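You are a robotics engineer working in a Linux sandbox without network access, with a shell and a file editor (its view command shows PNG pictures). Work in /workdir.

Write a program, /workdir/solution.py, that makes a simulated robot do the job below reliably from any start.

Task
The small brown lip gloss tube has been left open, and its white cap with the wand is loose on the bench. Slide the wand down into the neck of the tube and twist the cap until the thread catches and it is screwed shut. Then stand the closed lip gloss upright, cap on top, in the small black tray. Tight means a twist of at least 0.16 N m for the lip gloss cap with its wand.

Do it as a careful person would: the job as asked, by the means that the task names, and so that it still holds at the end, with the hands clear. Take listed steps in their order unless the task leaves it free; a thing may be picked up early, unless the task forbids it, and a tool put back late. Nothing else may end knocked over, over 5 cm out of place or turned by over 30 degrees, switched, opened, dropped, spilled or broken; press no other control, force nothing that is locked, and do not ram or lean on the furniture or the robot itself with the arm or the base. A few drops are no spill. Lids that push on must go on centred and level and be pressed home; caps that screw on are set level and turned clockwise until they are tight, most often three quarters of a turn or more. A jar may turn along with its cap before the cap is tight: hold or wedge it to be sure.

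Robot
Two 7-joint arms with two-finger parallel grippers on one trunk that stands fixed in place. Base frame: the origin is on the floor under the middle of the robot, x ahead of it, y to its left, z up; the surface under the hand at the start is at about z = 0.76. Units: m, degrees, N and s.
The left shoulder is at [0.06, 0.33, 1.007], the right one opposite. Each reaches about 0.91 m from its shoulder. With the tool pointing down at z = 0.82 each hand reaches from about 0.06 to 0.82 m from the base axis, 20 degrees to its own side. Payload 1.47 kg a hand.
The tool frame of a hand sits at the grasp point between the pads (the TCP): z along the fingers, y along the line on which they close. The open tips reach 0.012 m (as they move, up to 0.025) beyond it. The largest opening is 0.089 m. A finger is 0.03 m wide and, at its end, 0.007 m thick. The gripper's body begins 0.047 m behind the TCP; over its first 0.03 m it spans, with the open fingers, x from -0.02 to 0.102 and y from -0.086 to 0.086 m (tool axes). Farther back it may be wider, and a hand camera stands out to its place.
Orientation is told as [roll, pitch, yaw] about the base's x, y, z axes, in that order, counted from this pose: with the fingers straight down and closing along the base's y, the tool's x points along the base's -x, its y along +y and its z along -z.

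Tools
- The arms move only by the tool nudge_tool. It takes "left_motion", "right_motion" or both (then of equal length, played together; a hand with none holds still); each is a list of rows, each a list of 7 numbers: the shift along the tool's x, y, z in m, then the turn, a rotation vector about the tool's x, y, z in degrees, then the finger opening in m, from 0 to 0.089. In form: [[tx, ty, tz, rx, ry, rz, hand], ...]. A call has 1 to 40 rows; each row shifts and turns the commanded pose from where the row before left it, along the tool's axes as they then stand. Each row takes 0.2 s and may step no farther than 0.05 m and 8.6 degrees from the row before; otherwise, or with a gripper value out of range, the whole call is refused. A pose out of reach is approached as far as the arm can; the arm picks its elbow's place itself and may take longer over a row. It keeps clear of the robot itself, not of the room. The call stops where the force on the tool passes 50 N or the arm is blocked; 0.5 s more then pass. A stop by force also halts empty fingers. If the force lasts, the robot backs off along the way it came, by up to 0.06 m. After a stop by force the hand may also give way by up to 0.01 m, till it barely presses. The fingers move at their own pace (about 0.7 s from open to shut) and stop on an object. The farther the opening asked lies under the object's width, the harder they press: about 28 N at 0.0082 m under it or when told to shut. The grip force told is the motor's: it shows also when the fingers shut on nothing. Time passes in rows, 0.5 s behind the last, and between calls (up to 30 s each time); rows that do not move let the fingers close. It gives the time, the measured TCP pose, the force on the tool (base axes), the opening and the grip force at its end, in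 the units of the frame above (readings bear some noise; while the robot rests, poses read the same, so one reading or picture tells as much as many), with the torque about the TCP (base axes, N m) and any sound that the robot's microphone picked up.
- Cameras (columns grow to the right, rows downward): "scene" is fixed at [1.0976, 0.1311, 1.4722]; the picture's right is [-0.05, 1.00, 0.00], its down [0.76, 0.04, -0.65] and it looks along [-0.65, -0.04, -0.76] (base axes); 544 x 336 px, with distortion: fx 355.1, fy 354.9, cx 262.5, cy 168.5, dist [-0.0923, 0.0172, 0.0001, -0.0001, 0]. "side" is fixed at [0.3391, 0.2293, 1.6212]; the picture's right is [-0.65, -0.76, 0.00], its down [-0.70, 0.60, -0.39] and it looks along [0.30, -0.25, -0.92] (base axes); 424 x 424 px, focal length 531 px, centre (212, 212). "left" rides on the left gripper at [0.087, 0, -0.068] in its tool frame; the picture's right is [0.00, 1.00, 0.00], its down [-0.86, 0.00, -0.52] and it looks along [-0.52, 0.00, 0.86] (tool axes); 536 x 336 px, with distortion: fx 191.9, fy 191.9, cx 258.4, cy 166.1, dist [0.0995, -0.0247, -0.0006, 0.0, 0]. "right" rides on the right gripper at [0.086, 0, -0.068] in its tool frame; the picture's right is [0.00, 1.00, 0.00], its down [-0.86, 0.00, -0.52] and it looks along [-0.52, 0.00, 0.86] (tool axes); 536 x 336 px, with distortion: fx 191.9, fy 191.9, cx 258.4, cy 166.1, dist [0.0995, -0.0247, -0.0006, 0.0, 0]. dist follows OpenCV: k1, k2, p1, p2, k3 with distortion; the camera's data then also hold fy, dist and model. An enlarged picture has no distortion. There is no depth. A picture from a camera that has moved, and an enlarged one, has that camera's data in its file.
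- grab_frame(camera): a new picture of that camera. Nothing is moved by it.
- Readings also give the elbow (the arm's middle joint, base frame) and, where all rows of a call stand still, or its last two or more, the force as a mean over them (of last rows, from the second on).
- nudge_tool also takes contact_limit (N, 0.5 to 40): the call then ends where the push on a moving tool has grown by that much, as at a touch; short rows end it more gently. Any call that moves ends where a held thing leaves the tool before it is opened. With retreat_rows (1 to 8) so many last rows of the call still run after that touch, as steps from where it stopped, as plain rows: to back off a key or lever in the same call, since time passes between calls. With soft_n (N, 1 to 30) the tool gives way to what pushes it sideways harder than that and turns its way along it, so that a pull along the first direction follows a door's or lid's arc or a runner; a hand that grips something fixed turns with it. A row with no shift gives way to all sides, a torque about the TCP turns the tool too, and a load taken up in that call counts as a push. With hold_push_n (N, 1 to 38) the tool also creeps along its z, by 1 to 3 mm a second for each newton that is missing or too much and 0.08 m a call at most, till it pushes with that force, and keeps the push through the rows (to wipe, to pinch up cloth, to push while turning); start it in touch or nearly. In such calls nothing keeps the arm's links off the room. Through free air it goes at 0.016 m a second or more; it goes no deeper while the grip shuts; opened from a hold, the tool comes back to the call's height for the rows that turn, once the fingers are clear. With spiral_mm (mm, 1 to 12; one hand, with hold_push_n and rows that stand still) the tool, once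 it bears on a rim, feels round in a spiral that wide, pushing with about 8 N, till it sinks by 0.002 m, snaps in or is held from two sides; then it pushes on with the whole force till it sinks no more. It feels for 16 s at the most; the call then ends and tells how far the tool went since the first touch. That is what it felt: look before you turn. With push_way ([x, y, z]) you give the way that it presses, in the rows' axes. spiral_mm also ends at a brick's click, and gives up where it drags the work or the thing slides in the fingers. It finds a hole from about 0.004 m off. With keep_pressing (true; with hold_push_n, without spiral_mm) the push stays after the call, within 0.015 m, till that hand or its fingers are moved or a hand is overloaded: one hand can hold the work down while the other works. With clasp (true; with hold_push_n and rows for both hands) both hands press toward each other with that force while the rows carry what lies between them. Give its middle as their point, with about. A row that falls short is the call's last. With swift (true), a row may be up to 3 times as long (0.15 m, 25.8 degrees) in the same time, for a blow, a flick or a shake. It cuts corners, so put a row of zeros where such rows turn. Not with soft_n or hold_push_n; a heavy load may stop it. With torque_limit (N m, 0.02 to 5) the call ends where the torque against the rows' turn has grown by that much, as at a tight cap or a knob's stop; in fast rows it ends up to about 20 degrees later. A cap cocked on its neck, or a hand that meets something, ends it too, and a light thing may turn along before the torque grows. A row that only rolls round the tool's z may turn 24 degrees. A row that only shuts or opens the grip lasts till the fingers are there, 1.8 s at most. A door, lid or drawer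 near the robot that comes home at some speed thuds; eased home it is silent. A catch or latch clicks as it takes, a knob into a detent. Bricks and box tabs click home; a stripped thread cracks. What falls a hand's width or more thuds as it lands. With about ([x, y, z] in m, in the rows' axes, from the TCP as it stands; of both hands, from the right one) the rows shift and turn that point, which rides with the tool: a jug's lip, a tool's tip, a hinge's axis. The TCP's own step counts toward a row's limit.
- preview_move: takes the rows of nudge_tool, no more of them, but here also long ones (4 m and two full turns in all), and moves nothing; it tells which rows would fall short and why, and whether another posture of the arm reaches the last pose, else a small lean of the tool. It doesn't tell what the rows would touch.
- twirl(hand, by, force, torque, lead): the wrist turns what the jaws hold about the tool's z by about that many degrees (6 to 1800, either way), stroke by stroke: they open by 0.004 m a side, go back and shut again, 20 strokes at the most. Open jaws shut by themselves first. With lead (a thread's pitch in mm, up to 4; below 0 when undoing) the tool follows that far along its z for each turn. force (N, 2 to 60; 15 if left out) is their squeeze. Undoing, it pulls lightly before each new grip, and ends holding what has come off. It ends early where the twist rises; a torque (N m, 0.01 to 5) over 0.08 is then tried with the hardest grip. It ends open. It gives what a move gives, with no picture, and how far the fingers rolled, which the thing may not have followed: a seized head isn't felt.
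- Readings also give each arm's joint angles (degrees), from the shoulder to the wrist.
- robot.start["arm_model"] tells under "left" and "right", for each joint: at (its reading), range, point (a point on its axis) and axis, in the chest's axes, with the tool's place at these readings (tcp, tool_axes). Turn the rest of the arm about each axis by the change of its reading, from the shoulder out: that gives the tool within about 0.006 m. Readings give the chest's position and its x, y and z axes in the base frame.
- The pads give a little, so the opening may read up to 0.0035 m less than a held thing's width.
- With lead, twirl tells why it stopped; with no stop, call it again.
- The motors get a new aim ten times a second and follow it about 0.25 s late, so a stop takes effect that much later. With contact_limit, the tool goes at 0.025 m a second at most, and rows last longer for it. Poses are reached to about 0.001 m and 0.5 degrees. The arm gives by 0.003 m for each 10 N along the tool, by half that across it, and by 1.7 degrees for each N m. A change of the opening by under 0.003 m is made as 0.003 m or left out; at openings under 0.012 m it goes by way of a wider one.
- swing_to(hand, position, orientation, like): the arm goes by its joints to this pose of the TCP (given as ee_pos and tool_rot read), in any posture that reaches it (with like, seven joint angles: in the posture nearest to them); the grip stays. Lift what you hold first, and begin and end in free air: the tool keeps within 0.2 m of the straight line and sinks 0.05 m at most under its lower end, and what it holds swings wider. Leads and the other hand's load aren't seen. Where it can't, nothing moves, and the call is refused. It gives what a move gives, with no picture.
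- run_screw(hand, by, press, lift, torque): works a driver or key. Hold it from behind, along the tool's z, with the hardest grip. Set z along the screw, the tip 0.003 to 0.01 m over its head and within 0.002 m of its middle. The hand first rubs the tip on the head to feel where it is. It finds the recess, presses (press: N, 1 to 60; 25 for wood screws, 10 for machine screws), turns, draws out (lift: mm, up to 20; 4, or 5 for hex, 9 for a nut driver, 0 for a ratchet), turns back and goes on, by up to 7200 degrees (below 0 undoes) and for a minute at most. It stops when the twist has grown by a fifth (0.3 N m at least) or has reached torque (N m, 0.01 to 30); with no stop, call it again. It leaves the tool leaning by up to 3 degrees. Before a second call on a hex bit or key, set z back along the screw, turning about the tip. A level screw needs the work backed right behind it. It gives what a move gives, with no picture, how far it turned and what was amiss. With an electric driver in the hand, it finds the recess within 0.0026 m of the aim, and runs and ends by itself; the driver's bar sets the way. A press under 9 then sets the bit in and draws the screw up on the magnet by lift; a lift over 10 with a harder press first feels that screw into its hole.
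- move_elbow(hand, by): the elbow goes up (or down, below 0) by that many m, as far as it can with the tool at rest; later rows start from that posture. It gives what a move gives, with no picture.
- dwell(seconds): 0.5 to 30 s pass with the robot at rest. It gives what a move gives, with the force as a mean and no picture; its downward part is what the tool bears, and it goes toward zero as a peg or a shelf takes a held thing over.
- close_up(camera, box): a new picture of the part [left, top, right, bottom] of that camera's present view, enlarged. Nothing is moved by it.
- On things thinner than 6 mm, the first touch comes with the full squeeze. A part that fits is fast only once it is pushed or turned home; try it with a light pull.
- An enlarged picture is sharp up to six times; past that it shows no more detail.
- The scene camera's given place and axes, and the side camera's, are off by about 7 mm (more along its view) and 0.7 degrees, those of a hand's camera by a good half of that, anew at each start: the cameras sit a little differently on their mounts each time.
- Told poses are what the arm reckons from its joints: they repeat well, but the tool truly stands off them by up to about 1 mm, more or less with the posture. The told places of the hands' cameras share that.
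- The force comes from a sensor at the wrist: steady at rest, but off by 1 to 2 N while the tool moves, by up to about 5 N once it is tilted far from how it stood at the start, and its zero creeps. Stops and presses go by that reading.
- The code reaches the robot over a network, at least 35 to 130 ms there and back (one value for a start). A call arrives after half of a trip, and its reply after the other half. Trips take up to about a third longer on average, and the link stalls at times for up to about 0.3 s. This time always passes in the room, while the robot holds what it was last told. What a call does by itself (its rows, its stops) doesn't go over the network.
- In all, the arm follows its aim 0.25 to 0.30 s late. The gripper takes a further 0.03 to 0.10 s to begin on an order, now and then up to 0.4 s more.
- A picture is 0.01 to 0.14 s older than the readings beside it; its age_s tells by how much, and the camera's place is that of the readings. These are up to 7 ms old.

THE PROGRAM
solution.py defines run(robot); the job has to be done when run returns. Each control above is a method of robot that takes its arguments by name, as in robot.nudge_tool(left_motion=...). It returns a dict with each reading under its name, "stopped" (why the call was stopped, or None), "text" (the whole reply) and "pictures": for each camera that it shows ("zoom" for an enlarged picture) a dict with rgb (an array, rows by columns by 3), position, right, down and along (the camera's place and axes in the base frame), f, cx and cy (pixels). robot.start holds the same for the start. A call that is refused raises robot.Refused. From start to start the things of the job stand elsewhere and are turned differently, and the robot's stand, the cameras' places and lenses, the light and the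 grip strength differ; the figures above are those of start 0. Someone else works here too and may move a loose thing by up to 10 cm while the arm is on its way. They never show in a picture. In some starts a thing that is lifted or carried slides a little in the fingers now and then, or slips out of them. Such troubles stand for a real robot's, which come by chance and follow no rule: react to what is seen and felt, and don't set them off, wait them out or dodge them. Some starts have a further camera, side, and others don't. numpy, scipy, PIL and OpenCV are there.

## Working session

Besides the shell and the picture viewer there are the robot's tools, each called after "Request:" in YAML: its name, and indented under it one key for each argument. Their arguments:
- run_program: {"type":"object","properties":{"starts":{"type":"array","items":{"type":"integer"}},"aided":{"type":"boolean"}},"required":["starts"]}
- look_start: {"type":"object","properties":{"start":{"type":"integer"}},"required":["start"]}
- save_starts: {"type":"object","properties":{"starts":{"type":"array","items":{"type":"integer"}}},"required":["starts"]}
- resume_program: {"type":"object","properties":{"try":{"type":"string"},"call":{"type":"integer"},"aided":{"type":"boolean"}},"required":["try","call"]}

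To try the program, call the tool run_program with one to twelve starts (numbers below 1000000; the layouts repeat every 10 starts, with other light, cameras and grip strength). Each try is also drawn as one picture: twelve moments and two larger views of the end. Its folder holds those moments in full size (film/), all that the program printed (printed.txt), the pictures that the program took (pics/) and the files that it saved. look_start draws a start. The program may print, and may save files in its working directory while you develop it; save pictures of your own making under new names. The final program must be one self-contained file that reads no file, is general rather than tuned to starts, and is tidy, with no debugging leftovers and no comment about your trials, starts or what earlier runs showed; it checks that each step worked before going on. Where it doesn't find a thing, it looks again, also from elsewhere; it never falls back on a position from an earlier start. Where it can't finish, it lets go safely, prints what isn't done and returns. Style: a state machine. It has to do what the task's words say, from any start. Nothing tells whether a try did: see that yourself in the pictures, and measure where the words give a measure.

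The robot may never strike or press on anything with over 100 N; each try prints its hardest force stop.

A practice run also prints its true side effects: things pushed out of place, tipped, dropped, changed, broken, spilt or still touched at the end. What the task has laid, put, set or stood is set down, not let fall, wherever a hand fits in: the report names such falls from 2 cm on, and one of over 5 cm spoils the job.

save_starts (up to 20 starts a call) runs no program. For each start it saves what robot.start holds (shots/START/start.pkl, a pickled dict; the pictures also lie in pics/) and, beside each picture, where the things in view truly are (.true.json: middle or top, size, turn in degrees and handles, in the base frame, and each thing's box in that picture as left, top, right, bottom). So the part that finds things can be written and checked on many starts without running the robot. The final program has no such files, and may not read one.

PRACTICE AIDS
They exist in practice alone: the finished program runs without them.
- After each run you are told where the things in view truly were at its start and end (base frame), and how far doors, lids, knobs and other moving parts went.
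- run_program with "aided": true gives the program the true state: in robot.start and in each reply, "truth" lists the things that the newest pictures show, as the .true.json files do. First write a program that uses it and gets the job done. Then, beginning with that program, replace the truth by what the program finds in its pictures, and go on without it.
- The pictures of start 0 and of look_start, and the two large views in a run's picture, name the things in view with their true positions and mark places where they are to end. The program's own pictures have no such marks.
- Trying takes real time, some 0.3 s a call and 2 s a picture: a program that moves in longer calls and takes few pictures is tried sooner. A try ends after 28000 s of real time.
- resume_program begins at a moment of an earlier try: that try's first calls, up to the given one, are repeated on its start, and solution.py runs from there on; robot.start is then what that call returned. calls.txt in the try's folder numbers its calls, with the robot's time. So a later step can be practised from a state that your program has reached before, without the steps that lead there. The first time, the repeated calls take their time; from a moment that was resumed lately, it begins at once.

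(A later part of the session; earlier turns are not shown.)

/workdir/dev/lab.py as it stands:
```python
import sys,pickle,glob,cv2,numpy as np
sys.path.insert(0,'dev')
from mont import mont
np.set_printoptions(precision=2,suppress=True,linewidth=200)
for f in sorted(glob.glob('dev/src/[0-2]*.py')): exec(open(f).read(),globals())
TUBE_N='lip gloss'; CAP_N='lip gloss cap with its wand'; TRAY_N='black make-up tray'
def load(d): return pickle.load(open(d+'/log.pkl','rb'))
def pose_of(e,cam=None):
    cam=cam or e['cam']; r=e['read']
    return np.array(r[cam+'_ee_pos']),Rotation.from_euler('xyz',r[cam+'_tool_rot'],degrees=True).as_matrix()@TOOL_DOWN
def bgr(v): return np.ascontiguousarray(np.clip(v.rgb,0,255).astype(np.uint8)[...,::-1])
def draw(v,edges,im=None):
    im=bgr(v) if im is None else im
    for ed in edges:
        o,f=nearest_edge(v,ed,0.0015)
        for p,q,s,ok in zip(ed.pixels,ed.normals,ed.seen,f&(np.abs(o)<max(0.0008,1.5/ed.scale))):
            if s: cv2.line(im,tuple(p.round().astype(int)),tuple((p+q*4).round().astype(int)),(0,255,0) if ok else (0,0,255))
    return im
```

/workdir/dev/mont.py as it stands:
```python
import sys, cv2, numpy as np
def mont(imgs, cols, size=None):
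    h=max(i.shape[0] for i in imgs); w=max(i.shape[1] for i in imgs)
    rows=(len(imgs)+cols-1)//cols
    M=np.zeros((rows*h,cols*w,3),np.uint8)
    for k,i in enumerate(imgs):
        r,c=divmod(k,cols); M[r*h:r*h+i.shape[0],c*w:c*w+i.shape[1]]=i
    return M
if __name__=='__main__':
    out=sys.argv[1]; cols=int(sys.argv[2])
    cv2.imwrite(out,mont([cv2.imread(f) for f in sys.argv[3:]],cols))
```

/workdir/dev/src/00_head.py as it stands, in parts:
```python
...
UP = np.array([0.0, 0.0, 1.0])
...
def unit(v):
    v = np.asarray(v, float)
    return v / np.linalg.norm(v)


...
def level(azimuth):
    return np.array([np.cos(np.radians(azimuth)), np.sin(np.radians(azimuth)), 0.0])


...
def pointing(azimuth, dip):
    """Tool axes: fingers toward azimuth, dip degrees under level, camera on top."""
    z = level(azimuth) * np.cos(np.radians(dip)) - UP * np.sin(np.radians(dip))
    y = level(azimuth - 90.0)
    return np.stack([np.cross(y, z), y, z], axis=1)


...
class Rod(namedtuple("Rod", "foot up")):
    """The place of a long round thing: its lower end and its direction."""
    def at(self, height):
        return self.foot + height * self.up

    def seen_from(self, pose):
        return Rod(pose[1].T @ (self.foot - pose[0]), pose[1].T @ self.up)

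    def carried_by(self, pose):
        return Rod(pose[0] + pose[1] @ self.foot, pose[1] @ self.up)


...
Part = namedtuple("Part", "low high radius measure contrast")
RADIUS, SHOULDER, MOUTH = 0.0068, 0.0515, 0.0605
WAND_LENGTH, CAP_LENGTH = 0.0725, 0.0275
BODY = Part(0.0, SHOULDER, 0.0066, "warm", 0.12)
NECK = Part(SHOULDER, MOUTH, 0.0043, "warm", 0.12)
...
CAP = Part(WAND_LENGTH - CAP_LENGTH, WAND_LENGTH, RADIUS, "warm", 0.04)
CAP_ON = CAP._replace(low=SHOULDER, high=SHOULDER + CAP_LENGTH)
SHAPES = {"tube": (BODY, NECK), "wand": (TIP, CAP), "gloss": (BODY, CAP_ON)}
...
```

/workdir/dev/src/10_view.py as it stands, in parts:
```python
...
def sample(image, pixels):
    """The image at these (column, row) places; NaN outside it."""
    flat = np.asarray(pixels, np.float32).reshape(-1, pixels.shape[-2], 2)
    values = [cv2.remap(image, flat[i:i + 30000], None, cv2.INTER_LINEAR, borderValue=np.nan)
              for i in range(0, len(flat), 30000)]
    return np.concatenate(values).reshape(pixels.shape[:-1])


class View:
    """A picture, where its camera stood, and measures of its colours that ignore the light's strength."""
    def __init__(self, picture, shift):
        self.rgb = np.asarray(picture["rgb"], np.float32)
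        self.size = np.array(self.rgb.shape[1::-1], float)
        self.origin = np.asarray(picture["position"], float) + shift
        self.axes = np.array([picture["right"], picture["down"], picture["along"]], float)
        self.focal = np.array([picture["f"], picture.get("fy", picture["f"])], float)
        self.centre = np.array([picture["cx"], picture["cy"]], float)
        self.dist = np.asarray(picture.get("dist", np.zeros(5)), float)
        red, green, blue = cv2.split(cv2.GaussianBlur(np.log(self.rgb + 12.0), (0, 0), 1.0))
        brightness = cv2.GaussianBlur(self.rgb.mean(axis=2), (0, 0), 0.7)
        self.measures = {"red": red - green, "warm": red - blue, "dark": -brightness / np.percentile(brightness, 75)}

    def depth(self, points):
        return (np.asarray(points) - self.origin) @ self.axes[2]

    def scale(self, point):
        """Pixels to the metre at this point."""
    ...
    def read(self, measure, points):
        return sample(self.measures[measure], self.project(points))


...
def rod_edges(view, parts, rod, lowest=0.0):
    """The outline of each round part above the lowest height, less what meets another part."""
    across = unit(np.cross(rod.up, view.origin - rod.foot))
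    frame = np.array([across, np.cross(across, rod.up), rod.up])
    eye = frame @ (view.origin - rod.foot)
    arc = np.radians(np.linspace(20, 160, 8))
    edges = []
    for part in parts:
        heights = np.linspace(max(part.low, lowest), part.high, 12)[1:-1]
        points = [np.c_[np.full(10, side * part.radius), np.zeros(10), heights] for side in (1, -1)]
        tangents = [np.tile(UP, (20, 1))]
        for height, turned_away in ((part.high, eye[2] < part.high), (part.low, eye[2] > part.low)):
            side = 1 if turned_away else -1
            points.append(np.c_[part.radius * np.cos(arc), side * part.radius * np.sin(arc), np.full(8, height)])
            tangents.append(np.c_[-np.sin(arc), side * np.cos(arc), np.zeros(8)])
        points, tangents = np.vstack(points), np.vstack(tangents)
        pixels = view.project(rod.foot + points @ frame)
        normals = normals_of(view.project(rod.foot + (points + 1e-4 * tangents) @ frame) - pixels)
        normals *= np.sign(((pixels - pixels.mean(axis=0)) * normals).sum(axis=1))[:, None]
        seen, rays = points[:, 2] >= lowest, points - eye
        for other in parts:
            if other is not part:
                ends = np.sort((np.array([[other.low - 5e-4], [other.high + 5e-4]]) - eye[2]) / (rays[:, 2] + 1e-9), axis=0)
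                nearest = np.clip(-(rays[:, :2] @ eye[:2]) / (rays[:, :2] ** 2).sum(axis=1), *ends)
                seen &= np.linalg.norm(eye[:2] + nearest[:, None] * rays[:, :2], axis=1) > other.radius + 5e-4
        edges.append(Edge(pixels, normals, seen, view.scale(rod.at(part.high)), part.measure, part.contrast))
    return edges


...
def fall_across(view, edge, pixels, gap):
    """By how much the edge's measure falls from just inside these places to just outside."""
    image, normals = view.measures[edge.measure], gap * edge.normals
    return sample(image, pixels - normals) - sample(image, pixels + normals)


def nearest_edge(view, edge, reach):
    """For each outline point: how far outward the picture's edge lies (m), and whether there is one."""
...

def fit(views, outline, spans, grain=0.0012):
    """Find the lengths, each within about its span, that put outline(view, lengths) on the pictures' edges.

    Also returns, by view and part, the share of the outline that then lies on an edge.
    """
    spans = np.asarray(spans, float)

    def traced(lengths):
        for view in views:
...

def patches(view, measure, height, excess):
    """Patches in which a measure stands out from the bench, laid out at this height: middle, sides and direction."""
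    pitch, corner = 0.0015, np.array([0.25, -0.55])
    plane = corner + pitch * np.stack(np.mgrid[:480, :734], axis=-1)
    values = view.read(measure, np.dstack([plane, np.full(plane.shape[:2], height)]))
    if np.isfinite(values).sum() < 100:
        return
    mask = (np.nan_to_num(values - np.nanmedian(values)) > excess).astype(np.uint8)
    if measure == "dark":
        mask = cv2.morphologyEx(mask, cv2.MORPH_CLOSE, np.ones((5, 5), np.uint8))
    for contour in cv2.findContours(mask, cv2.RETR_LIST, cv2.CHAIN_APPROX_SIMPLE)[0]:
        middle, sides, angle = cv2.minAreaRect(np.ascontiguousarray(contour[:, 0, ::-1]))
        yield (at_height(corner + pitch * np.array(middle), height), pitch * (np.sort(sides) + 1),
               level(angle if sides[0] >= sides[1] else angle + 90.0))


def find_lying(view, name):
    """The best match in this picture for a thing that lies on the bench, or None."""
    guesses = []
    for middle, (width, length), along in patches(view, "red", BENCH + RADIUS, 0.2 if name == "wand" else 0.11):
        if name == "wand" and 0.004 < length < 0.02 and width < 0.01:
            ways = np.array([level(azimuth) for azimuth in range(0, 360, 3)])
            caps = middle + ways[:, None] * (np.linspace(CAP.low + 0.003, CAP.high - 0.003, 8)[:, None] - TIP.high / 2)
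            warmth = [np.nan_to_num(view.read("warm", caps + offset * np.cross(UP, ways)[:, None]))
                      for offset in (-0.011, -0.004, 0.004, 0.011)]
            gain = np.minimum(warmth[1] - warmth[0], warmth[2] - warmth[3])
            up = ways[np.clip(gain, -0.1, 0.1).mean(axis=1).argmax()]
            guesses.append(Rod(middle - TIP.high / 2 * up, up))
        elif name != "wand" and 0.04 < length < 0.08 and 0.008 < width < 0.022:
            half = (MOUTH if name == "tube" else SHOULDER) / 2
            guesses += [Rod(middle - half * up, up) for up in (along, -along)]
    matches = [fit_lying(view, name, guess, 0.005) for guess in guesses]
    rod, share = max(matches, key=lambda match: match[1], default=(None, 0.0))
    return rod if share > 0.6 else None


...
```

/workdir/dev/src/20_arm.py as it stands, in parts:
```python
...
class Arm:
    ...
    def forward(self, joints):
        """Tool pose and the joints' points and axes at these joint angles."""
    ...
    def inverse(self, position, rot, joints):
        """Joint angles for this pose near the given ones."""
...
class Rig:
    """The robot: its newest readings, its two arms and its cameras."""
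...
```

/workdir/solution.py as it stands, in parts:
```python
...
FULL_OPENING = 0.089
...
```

View /workdir/dev/m.png

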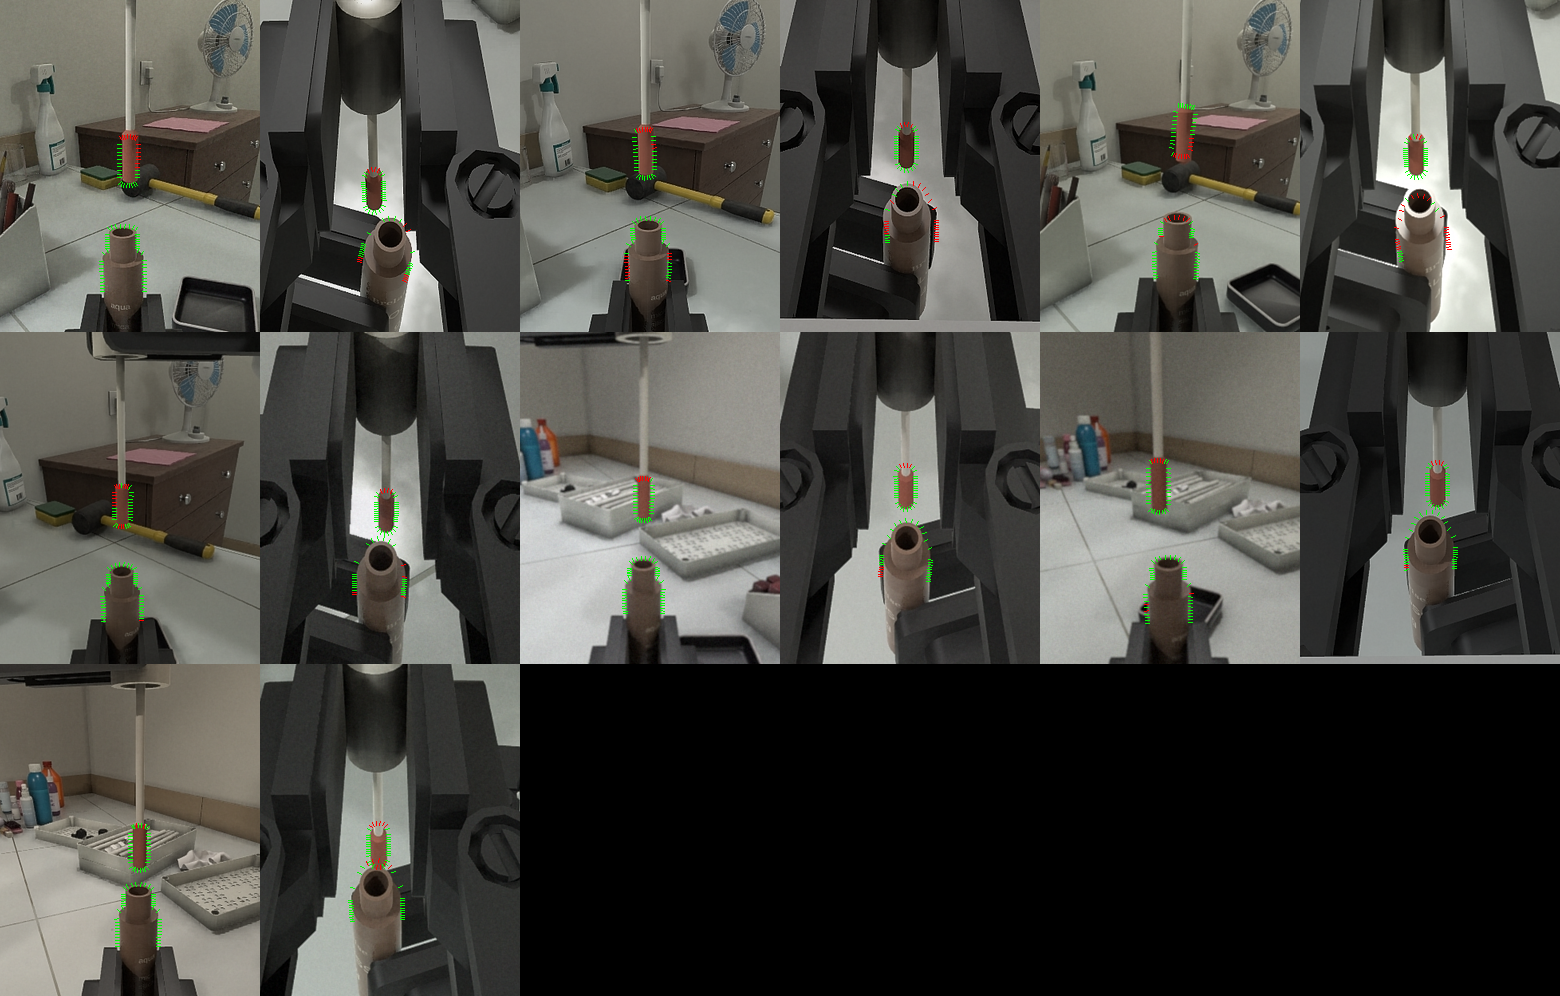

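```bash
cd /workdir && python3 - <<'EOF'
s=open('dev/src/10_view.py').read()
a=s.index('        red, green, blue'); b=s.index('    def depth')
s=s[:a]+'''        brightness = cv2.GaussianBlur(self.rgb.mean(axis=2), (0, 0), 0.7)
        usual = np.percentile(brightness, 75)
        red, green, blue = cv2.split(cv2.GaussianBlur(np.log(self.rgb + 0.4 * usual), (0, 0), 1.0))
        self.measures = {"red": red - green, "warm": red - blue, "dark": -brightness / usual,
                         "shade": -np.log(brightness + 0.1 * usual), "either": green}

'''+s[b:]
s=s.replace('''            if other is not part:
''','''            if other is not part and HOLE not in (part, other):
''').replace('''        seen, rays = points[:, 2] >= lowest, points - eye
''','''        seen, rays = points[:, 2] >= lowest, points - eye
        seen[:20] &= part is not HOLE
''')
s=s.replace('''    return sample(image, pixels - normals) - sample(image, pixels + normals)
''','''    fall = sample(image, pixels - normals) - sample(image, pixels + normals)
    return np.abs(fall) if edge.measure == "either" else fall
''')
a=s.index('def fit(views'); b=s.index('def patches')
s=s[:a]+'''def fit(view, outline, spans, grain=0.001):
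    """Find the lengths, each within about its span, that put outline(lengths) on the picture's edges.

    Also returns for each part the share of its outline that then lies on an edge.
    """
    spans = np.asarray(spans, float)

    def traced(lengths):
        moved = [outline(lengths + step) for step in 1e-5 * np.eye(len(spans))]
        for k, edge in enumerate(outline(lengths)):
            yield edge, np.stack([other[k].pixels - edge.pixels for other in moved]) / 1e-5

    trials = np.array(list(itertools.product(*(grain * np.arange(-n, n + 1) for n in (spans / grain).astype(int)))))
    scores = -0.05 * np.abs(trials / spans).sum(axis=1)
    for edge, slopes in traced(np.zeros(len(spans))):
        falls = fall_across(view, edge, edge.pixels + np.tensordot(trials, slopes, 1), max(1.5, 0.8 * grain * edge.scale))
        scores += np.clip(np.nan_to_num(falls) / (3 * edge.contrast), -1, 1) @ edge.seen / max(edge.seen.sum(), 10)
    lengths = trials[scores.argmax()]
    for reach in (0.0012, 0.001, 0.0007, 0.0007):
        rows, offsets = [np.diag(0.0004 / spans)], [-0.0004 * lengths / spans]
        for edge, slopes in traced(lengths):
            offset, found = nearest_edge(view, edge, reach)
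            weight = found / np.sqrt(1 + (offset / max(reach / 2, 1 / edge.scale)) ** 2)
            rows.append(weight[:, None] * (slopes * edge.normals).sum(axis=2).T / edge.scale)
            offsets.append(weight * offset)
        lengths = lengths + np.linalg.lstsq(np.vstack(rows), np.concatenate(offsets), rcond=None)[0]
    shares = []
    for edge in outline(lengths):
        offset, found = nearest_edge(view, edge, 0.001)
        shares.append((found & (np.abs(offset) < max(0.0007, 1.5 / edge.scale))).sum() / max(edge.seen.sum(), 1))
    return lengths, np.array(shares)


def fit_rod(view, parts, guess, spans, lowest=0.0, sideways=None):
    """Refine a rod's place in one picture. The spans: along it, sideways, and the swing of its ends as it leans."""
    middle, half = (lowest + parts[-1].high) / 2, (parts[-1].high - lowest) / 2
    if sideways is None:
        sideways = unit(np.cross(guess.up, view.origin - guess.foot))

    def placed(lengths):
        up = unit(half * guess.up + lengths[2] * sideways)
        return Rod(guess.at(middle + lengths[0]) + lengths[1] * sideways - middle * up, up)

    lengths, shares = fit(view, lambda lengths: rod_edges(view, parts, placed(lengths), lowest), spans)
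    return placed(lengths), shares


def fit_lying(view, name, guess, span):
    """A thing that lies on the bench near the guess, with the share of its outline that was seen."""
    rod, shares = fit_rod(view, SHAPES[name], guess, [span] * 3, sideways=np.cross(UP, guess.up))
    return rod, shares.min()


def cross_bearings(views, rods, height):
    """The rod that two pictures agree on. The first tells how far along its axis this height lies."""
    planes = [np.cross(rod.up, rod.foot - view.origin) for view, rod in zip(views, rods)]
    up = unit(np.cross(*planes))
    up *= np.sign(up @ rods[0].up)
    eye = views[0].origin
    sight = rods[0].at(height) - eye
    return Rod(eye + sight * ((rods[1].foot - eye) @ planes[1]) / (sight @ planes[1]) - height * up, up)


'''+s[b:]
s=s.replace('0.2 if name == "wand" else 0.11','0.13 if name == "wand" else 0.07').replace('np.clip(gain, -0.1, 0.1)','np.clip(gain, -0.07, 0.07)')
open('dev/src/10_view.py','w').write(s)
s=open('dev/src/00_head.py').read()
a=s.index('BODY = Part'); b=s.index('CAP_ON =')
s=s[:a]+'''BODY = Part(0.0, SHOULDER, 0.0067, "warm", 0.06)
NECK = Part(SHOULDER, MOUTH, 0.0044, "warm", 0.06)
HOLE = Part(MOUTH, MOUTH, 0.0032, "shade", 0.2)
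TIP = Part(0.0, 0.011, 0.002, "red", 0.08)
STEM = Part(0.011, 0.04, 0.0013, "either", 0.04)
CAP = Part(WAND_LENGTH - CAP_LENGTH, WAND_LENGTH, RADIUS, "warm", 0.03)
'''+s[b:]
open('dev/src/00_head.py','w').write(s)
EOF
cat > /tmp/a.py <<'EOF'
exec(open('dev/lab.py').read())
SH=pickle.load(open('dev/shifts.pkl','rb')); ims=[]
for d in ['runs/018_start%d'%s for s in(3,24,25,26,27,29)]+['runs/017_start1']:
    log=load(d); es=[e for e in log if e['tag']=='stage2']
    H,C=es[0]['cam'],es[3]['cam']; T=es[-1]['truth']
    for pair in((1,4),(1,5)):
        vs=[View(es[k]['pic'],pose_of(es[k])[1]@SH[(d,es[k]['cam'])]) for k in pair]
        ph,pc=pose_of(es[-1],H),pose_of(es[-1],C)
        g=Rod(np.array([-0.02,0,0.019]),np.array([1.,0,0])).carried_by(ph); P=(BODY,NECK,HOLE)
        t0,s0=fit_rod(vs[0],P,g,[0.012,0.003,0.0001],0.037)
        t1,s1=fit_rod(vs[1],P,t0,[0.012,0.012,0.005],0.028)
        tube=cross_bearings(vs,(t0,t1),MOUTH)
        g=Rod(np.array([-0.062,0,0.019]),np.array([1.,0,0])).carried_by(pc); Q=(TIP,STEM)
        w0,s2=fit_rod(vs[0],Q,g,[0.01,0.015,0.006])
        w1,s3=fit_rod(vs[1],(TIP,STEM._replace(high=0.025)),g,[0.015,0.003,0.0001])
        wand=cross_bearings(vs,(w0,w1),0.0)
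        a,b=tube.seen_from(ph),wand.seen_from(pc)
        print(d[-7:],H,'tube',a.at(0.03)*1000,np.degrees(a.up[1:]),s0,s1,'err',(tube.at(MOUTH/2)-T[TUBE_N]['centre'])*1000,T[TUBE_N]['tilt'])
        print('         wand',b.at(0)*1000,np.degrees(b.up[1:]),s2,s3,'err',(wand.at(WAND_LENGTH/2)-T[CAP_N]['centre'])*1000,T[CAP_N]['tilt'],'tip-mouth',(wand.foot-tube.at(MOUTH))*1000)
        if pair[1]==5:
          for v,t,w,lo in zip(vs,(t0,t1),(w0,w1),(0.037,0.028)): ims.append(draw(v,rod_edges(v,P,t,lo)+rod_edges(v,Q,w))[:,140:400])
cv2.imwrite('dev/m.png',mont(ims,6))
EOF
python3 /tmp/a.py
```

```text
_start3 left tube [ 7.03  0.04 22.43] [-0.05  3.1 ] [1. 1. 1.] [0.64 1.   1.  ] err [-0.36 -1.01 -2.52] 4
         wand [-64.26  -0.01  17.94] [-0.08 -0.36] [0.97 0.36] [1.   0.82] err [-0.48  0.   -2.56] 0 tip-mouth [-4.02  1.46 18.5 ]
_start3 left tube [ 7.07  0.08 21.36] [-0.12  5.3 ] [1. 1. 1.] [0.64 0.88 1.  ] err [-1.   -0.16 -2.49] 4
         wand [-64.28   0.05  17.92] [-0.07 -0.36] [0.97 0.36] [1.   0.82] err [-0.44 -0.05 -2.58] 0 tip-mouth [-4.04  1.48 18.53]
start24 left tube [11.78 -1.09 18.68] [ 0.31 -0.56] [1. 1. 1.] [0.5  0.12 1.  ] err [1.05 0.96 1.73] 0
         wand [-62.19  -0.43  19.95] [ 0.08 -0.12] [1.   0.43] [1.   0.83] err [0.98 0.77 0.96] 0 tip-mouth [ 0.25  0.75 16.74]
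start24 left tube [11.83 -1.09 19.55] [ 0.32 -2.29] [1. 1. 1.] [0.45 0.   1.  ] err [1.55 0.26 1.78] 0
         wand [-62.21  -0.36  19.93] [ 0.03 -0.11] [1.   0.43] [1.   0.67] err [1.01 0.74 0.94] 0 tip-mouth [ 0.32  0.65 16.69]
start25 left tube [ 8.57  2.04 22.21] [ 0.01 -1.91] [1. 1. 1.] [0.5 0.  1. ] err [-0.54 -3.16 -1.28] 0
         wand [-63.17   0.71  16.42] [ 0.02 -0.42] [1.   0.32] [1.   0.83] err [-0.85 -2.75 -1.9 ] 0 tip-mouth [-1.46 -0.25 17.9 ]
start25 left tube [ 8.61  2.02 21.37] [ 0.05 -0.52] [1. 1. 1.] [0.59 0.   1.  ] err [-1.   -2.46 -1.24] 0
         wand [-63.18   0.75  16.41] [ 0.03 -0.42] [1.   0.32] [1.   0.75] err [-0.83 -2.79 -1.91] 0 tip-mouth [-1.38 -0.37 17.83]
start26 left tube [10.23 -0.42 19.08] [-0.15 -0.22] [1. 1. 1.] [0.68 1.   1.  ] err [-0.06 -0.03 -0.22] 0
         wand [-62.59   0.06  19.46] [0.07 0.12] [0.93 0.79] [1.   0.82] err [ 0.78  0.73 -0.9 ] 0 tip-mouth [ 0.73 -1.53 16.82]
start26 left tube [10.15 -0.42 18.76] [-0.16  0.65] [1. 1. 1.] [0.82 1.   1.  ] err [-0.25  0.23 -0.3 ] 0
         wand [-62.64   0.18  19.43] [0.07 0.12] [0.93 0.79] [1.   0.82] err [ 0.86  0.63 -0.95] 0 tip-mouth [ 0.72 -1.52 16.85]
start27 right tube [ 8.   -1.14 22.05] [ 0.03 -1.61] [1. 1. 1.] [0.82 1.   1.  ] err [ 0.4   2.85 -1.75] 0
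         wand [-62.98  -1.28  18.54] [0.16 0.05] [0.97 0.86] [1.   0.38] err [ 0.17  3.05 -2.63] 0 tip-mouth [ 0.3  -0.01 17.64]
start27 right tube [ 7.96 -1.15 22.46] [ 0.04 -2.21] [1. 1. 1.] [0.86 1.   1.  ] err [ 0.63  3.19 -1.79] 0
         wand [-62.95  -1.21  18.56] [0.05 0.02] [0.97 0.86] [1.   0.62] err [ 0.17  3.05 -2.6 ] 0 tip-mouth [ 0.2  -0.14 17.71]
start29 right tube [11.14  0.83 18.8 ] [-0.26 -0.1 ] [1. 1. 1.] [0.91 1.   1.  ] err [ 0.25 -1.7   0.54] 0
         wand [-62.37   0.88  18.4 ] [0.02 0.08] [1.   0.64] [1.  0.5] err [-0.57  0.53  0.38] 0 tip-mouth [-2.81  0.21 17.34]
start29 right tube [11.36  0.83 18.92] [-0.25 -1.05] [1. 1. 1.] [0.91 1.   1.  ] err [ 0.32 -1.61  0.76] 0
         wand [-62.36   0.91  18.41] [-0.24 -0.  ] [1.   0.64] [1.   0.54] err [-0.5   0.64  0.39] 0 tip-mouth [-2.6   0.51 17.13]
_start1 right tube [12.08  1.1  18.18] [-0.14  0.27] [1. 1. 1.] [0.82 0.62 1.  ] err [-0.17 -2.63  0.93] 0
         wand [-63.05   1.63  21.35] [-0.01 -0.57] [1.   0.68] [1.   0.55] err [-0.71 -1.97 -0.  ] 0 tip-mouth [-0.33 -0.78  8.57]
_start1 right tube [12.09  1.1  18.34] [-0.15 -0.08] [1. 1. 1.] [0.82 0.75 1.  ] err [-0.08 -2.51  0.94] 0
         wand [-63.03   1.67  21.37] [-0.02 -0.57] [1.   0.68] [1.   0.27] err [-0.73 -2.    0.02] 0 tip-mouth [-0.35 -0.79  8.58]
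```

View /workdir/dev/m.png

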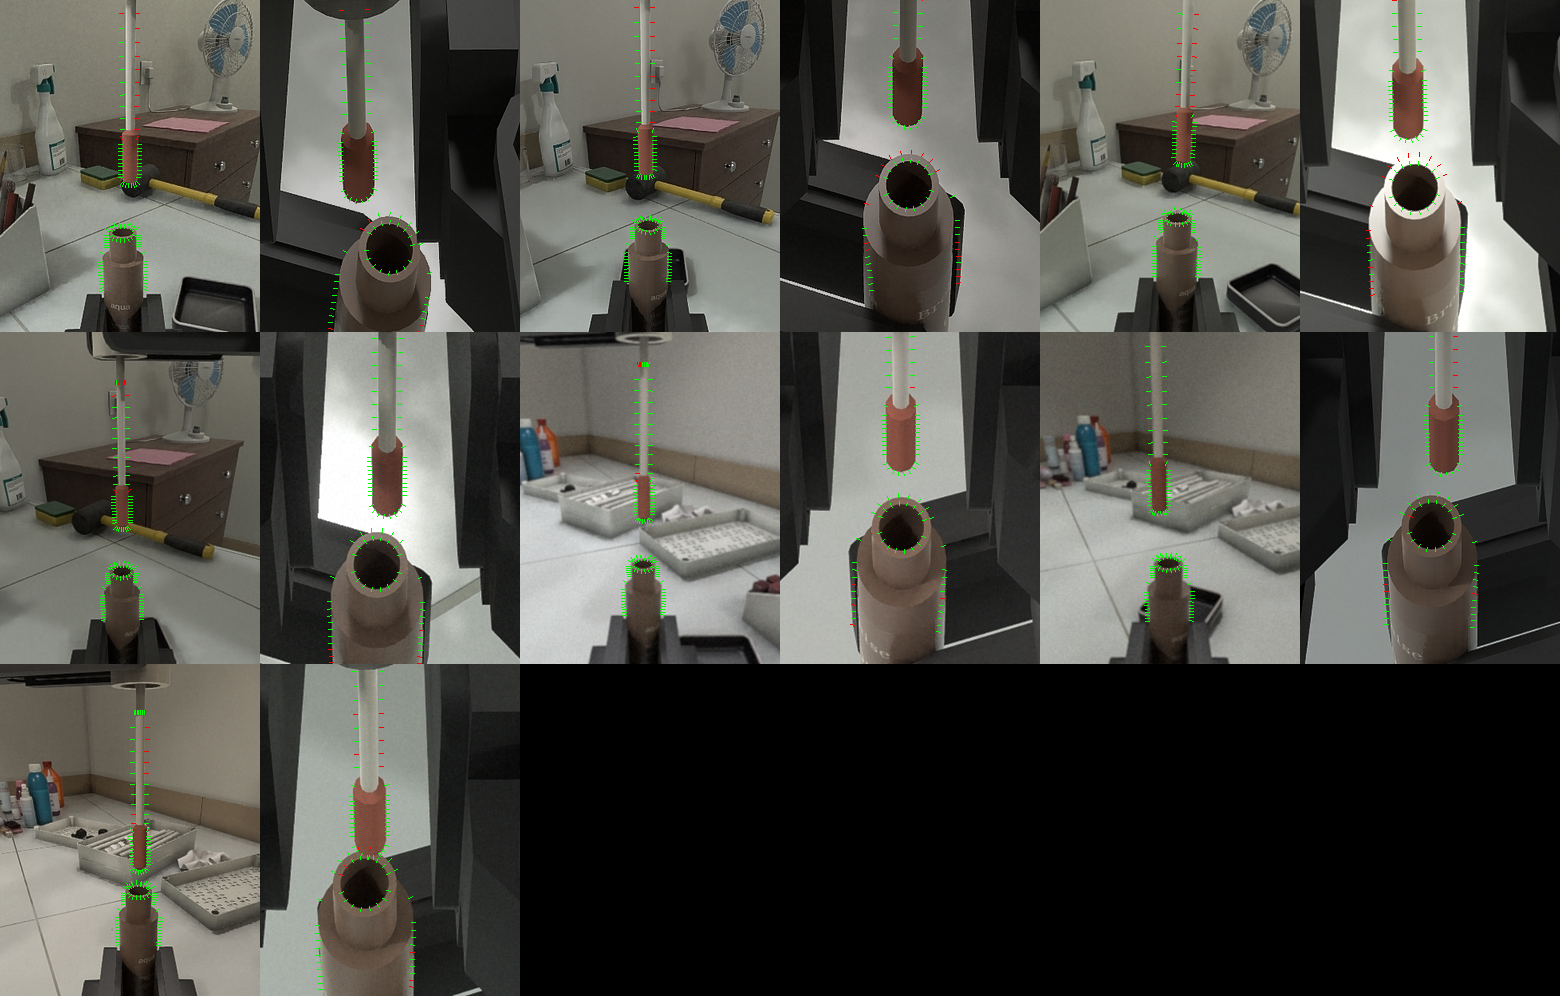

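```bash
cd /workdir && cp dev/src/20_arm.py dev/old_arm.py && cat > /tmp/a.py <<'EOF'
import pickle,numpy as np,warnings,cv2
from scipy.spatial.transform import Rotation
exec(open('dev/src/00_head.py').read()); FULL_OPENING=0.089
exec(open('dev/old_arm.py').read())
np.set_printoptions(precision=2,suppress=True,linewidth=200)
class Rb: pass
for s in (0,7):
    rb=Rb(); rb.start=pickle.load(open(f'shots/{s}/start.pkl','rb'))
    rig=Rig(rb); a=rig.arms['right']; print(a.shoulder,rig.arms['left'].shoulder, rb.start['chest position'], rb.start['arm_model']['right']['point'][0])
def ik(rad,z,dip,az=0):
    p=a.shoulder*[1,1,0]+rad*level(az)+z*UP; j=a.inverse(p,pointing(az,dip),[az,20,0,105,0,dip-30,0]); return j,round(np.linalg.norm(a.forward(j)[0]-p)*1000,1)
for args in [(0.54,1.05,75),(0.56,0.96,0),(0.56,0.92,90),(0.44,0.92,45),(0.53,0.83,45),(0.6,0.99,45),(0.8,0.83,45),(0.85,0.83,45),(0.66,0.93,90),(0.69,0.93,90),(0.70,0.83,90),(0.71,0.786,90),(0.72,0.786,90),(0.73,0.786,90),(0.35,0.786,90),(0.55,1.08,90),(0.61,1.05,90)]: print(args,*ik(*args))
for c in ('left','scene'): print({k:(v if k!='rgb' else 0) for k,v in rb.start['pictures'][c].items()})
EOF
python3 /tmp/a.py
```

```text
[ 0.06 -0.33  1.01] [0.06 0.33 1.01] [-0.0001, 0.0002, 1.007] [0.06, -0.33, 0.0]
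[ 0.06 -0.33  1.01] [0.06 0.33 1.01] [-0.0, -0.0001, 1.007] [0.06, -0.33, 0.0]
(0.54, 1.05, 75) [  0.01   0.11   0.01 107.74   0.    57.16   0.01] 0.0
(0.56, 0.96, 0) [  0.01  34.35   0.01 141.07   0.01 -85.42   0.  ] 0.0
(0.56, 0.92, 90) [ 0.01 19.47  0.01 99.64  0.01 60.89  0.01] 0.0
(0.44, 0.92, 45) [ -0.03 -14.14   0.04 165.43  -0.02 -16.28   0.03] 0.0
(0.53, 0.83, 45) [  0.04  19.41  -0.02 147.15   0.   -31.56   0.02] 0.0
(0.6, 0.99, 45) [  0.02   4.08  -0.   130.41  -0.02   0.52   0.03] 0.0
(0.8, 0.83, 45) [ 0.01 55.2   0.   78.45  0.    1.36  0.01] 0.0
(0.85, 0.83, 45) [ 0.01 67.84  0.   54.56  0.01 12.61  0.  ] 0.0
(0.66, 0.93, 90) [ 0.01 41.44  0.   63.77  0.01 74.79  0.  ] 0.0
(0.69, 0.93, 90) [ 0.01 52.55  0.   44.75  0.01 82.7   0.  ] 0.0
(0.7, 0.83, 90) [ 0.01 57.63  0.   52.12  0.01 70.26  0.  ] 0.0
(0.71, 0.786, 90) [ 0.01 64.46  0.   46.99  0.01 68.55  0.  ] 0.0
(0.72, 0.786, 90) [ 0.01 70.47  0.   35.98  0.01 73.55  0.  ] 0.0
(0.73, 0.786, 90) [ 0.03 80.8  -0.13 17.02  0.14 81.89 -0.02] 5.4
(0.35, 0.786, 90) [  0.01  -1.01   0.01 153.54   0.01  27.48   0.01] 0.0
(0.55, 1.08, 90) [ 0.01 15.01  0.01 79.49  0.01 85.51  0.01] 0.0
(0.61, 1.05, 90) [ 0.01 28.99  0.   64.09  0.01 86.92  0.01] 0.0
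{'position': array([0.32, 0.23, 1.13]), 'right': array([ 0.,  1., -0.]), 'down': array([ 0.86, -0.  ,  0.52]), 'along': array([ 0.52, -0.  , -0.86]), 'f': 191.9, 'cx': 258.4, 'cy': 166.1, 'fy': 191.9, 'dist': array([ 0.1 , -0.02, -0.  ,  0.  ,  0.  ]), 'model': 'radial', 'age_s': 0.026, 'rgb': 0}
{'position': array([ 0.76, -0.33,  1.52]), 'right': array([0.84, 0.55, 0.  ]), 'down': array([ 0.43, -0.66, -0.61]), 'along': array([-0.34,  0.51, -0.79]), 'f': 393.3, 'cx': 262.5, 'cy': 168.5, 'fy': 393.1, 'dist': array([-0.09,  0.02,  0.  , -0.  ,  0.  ]), 'model': 'radial', 'age_s': 0.026, 'rgb': 0}
```

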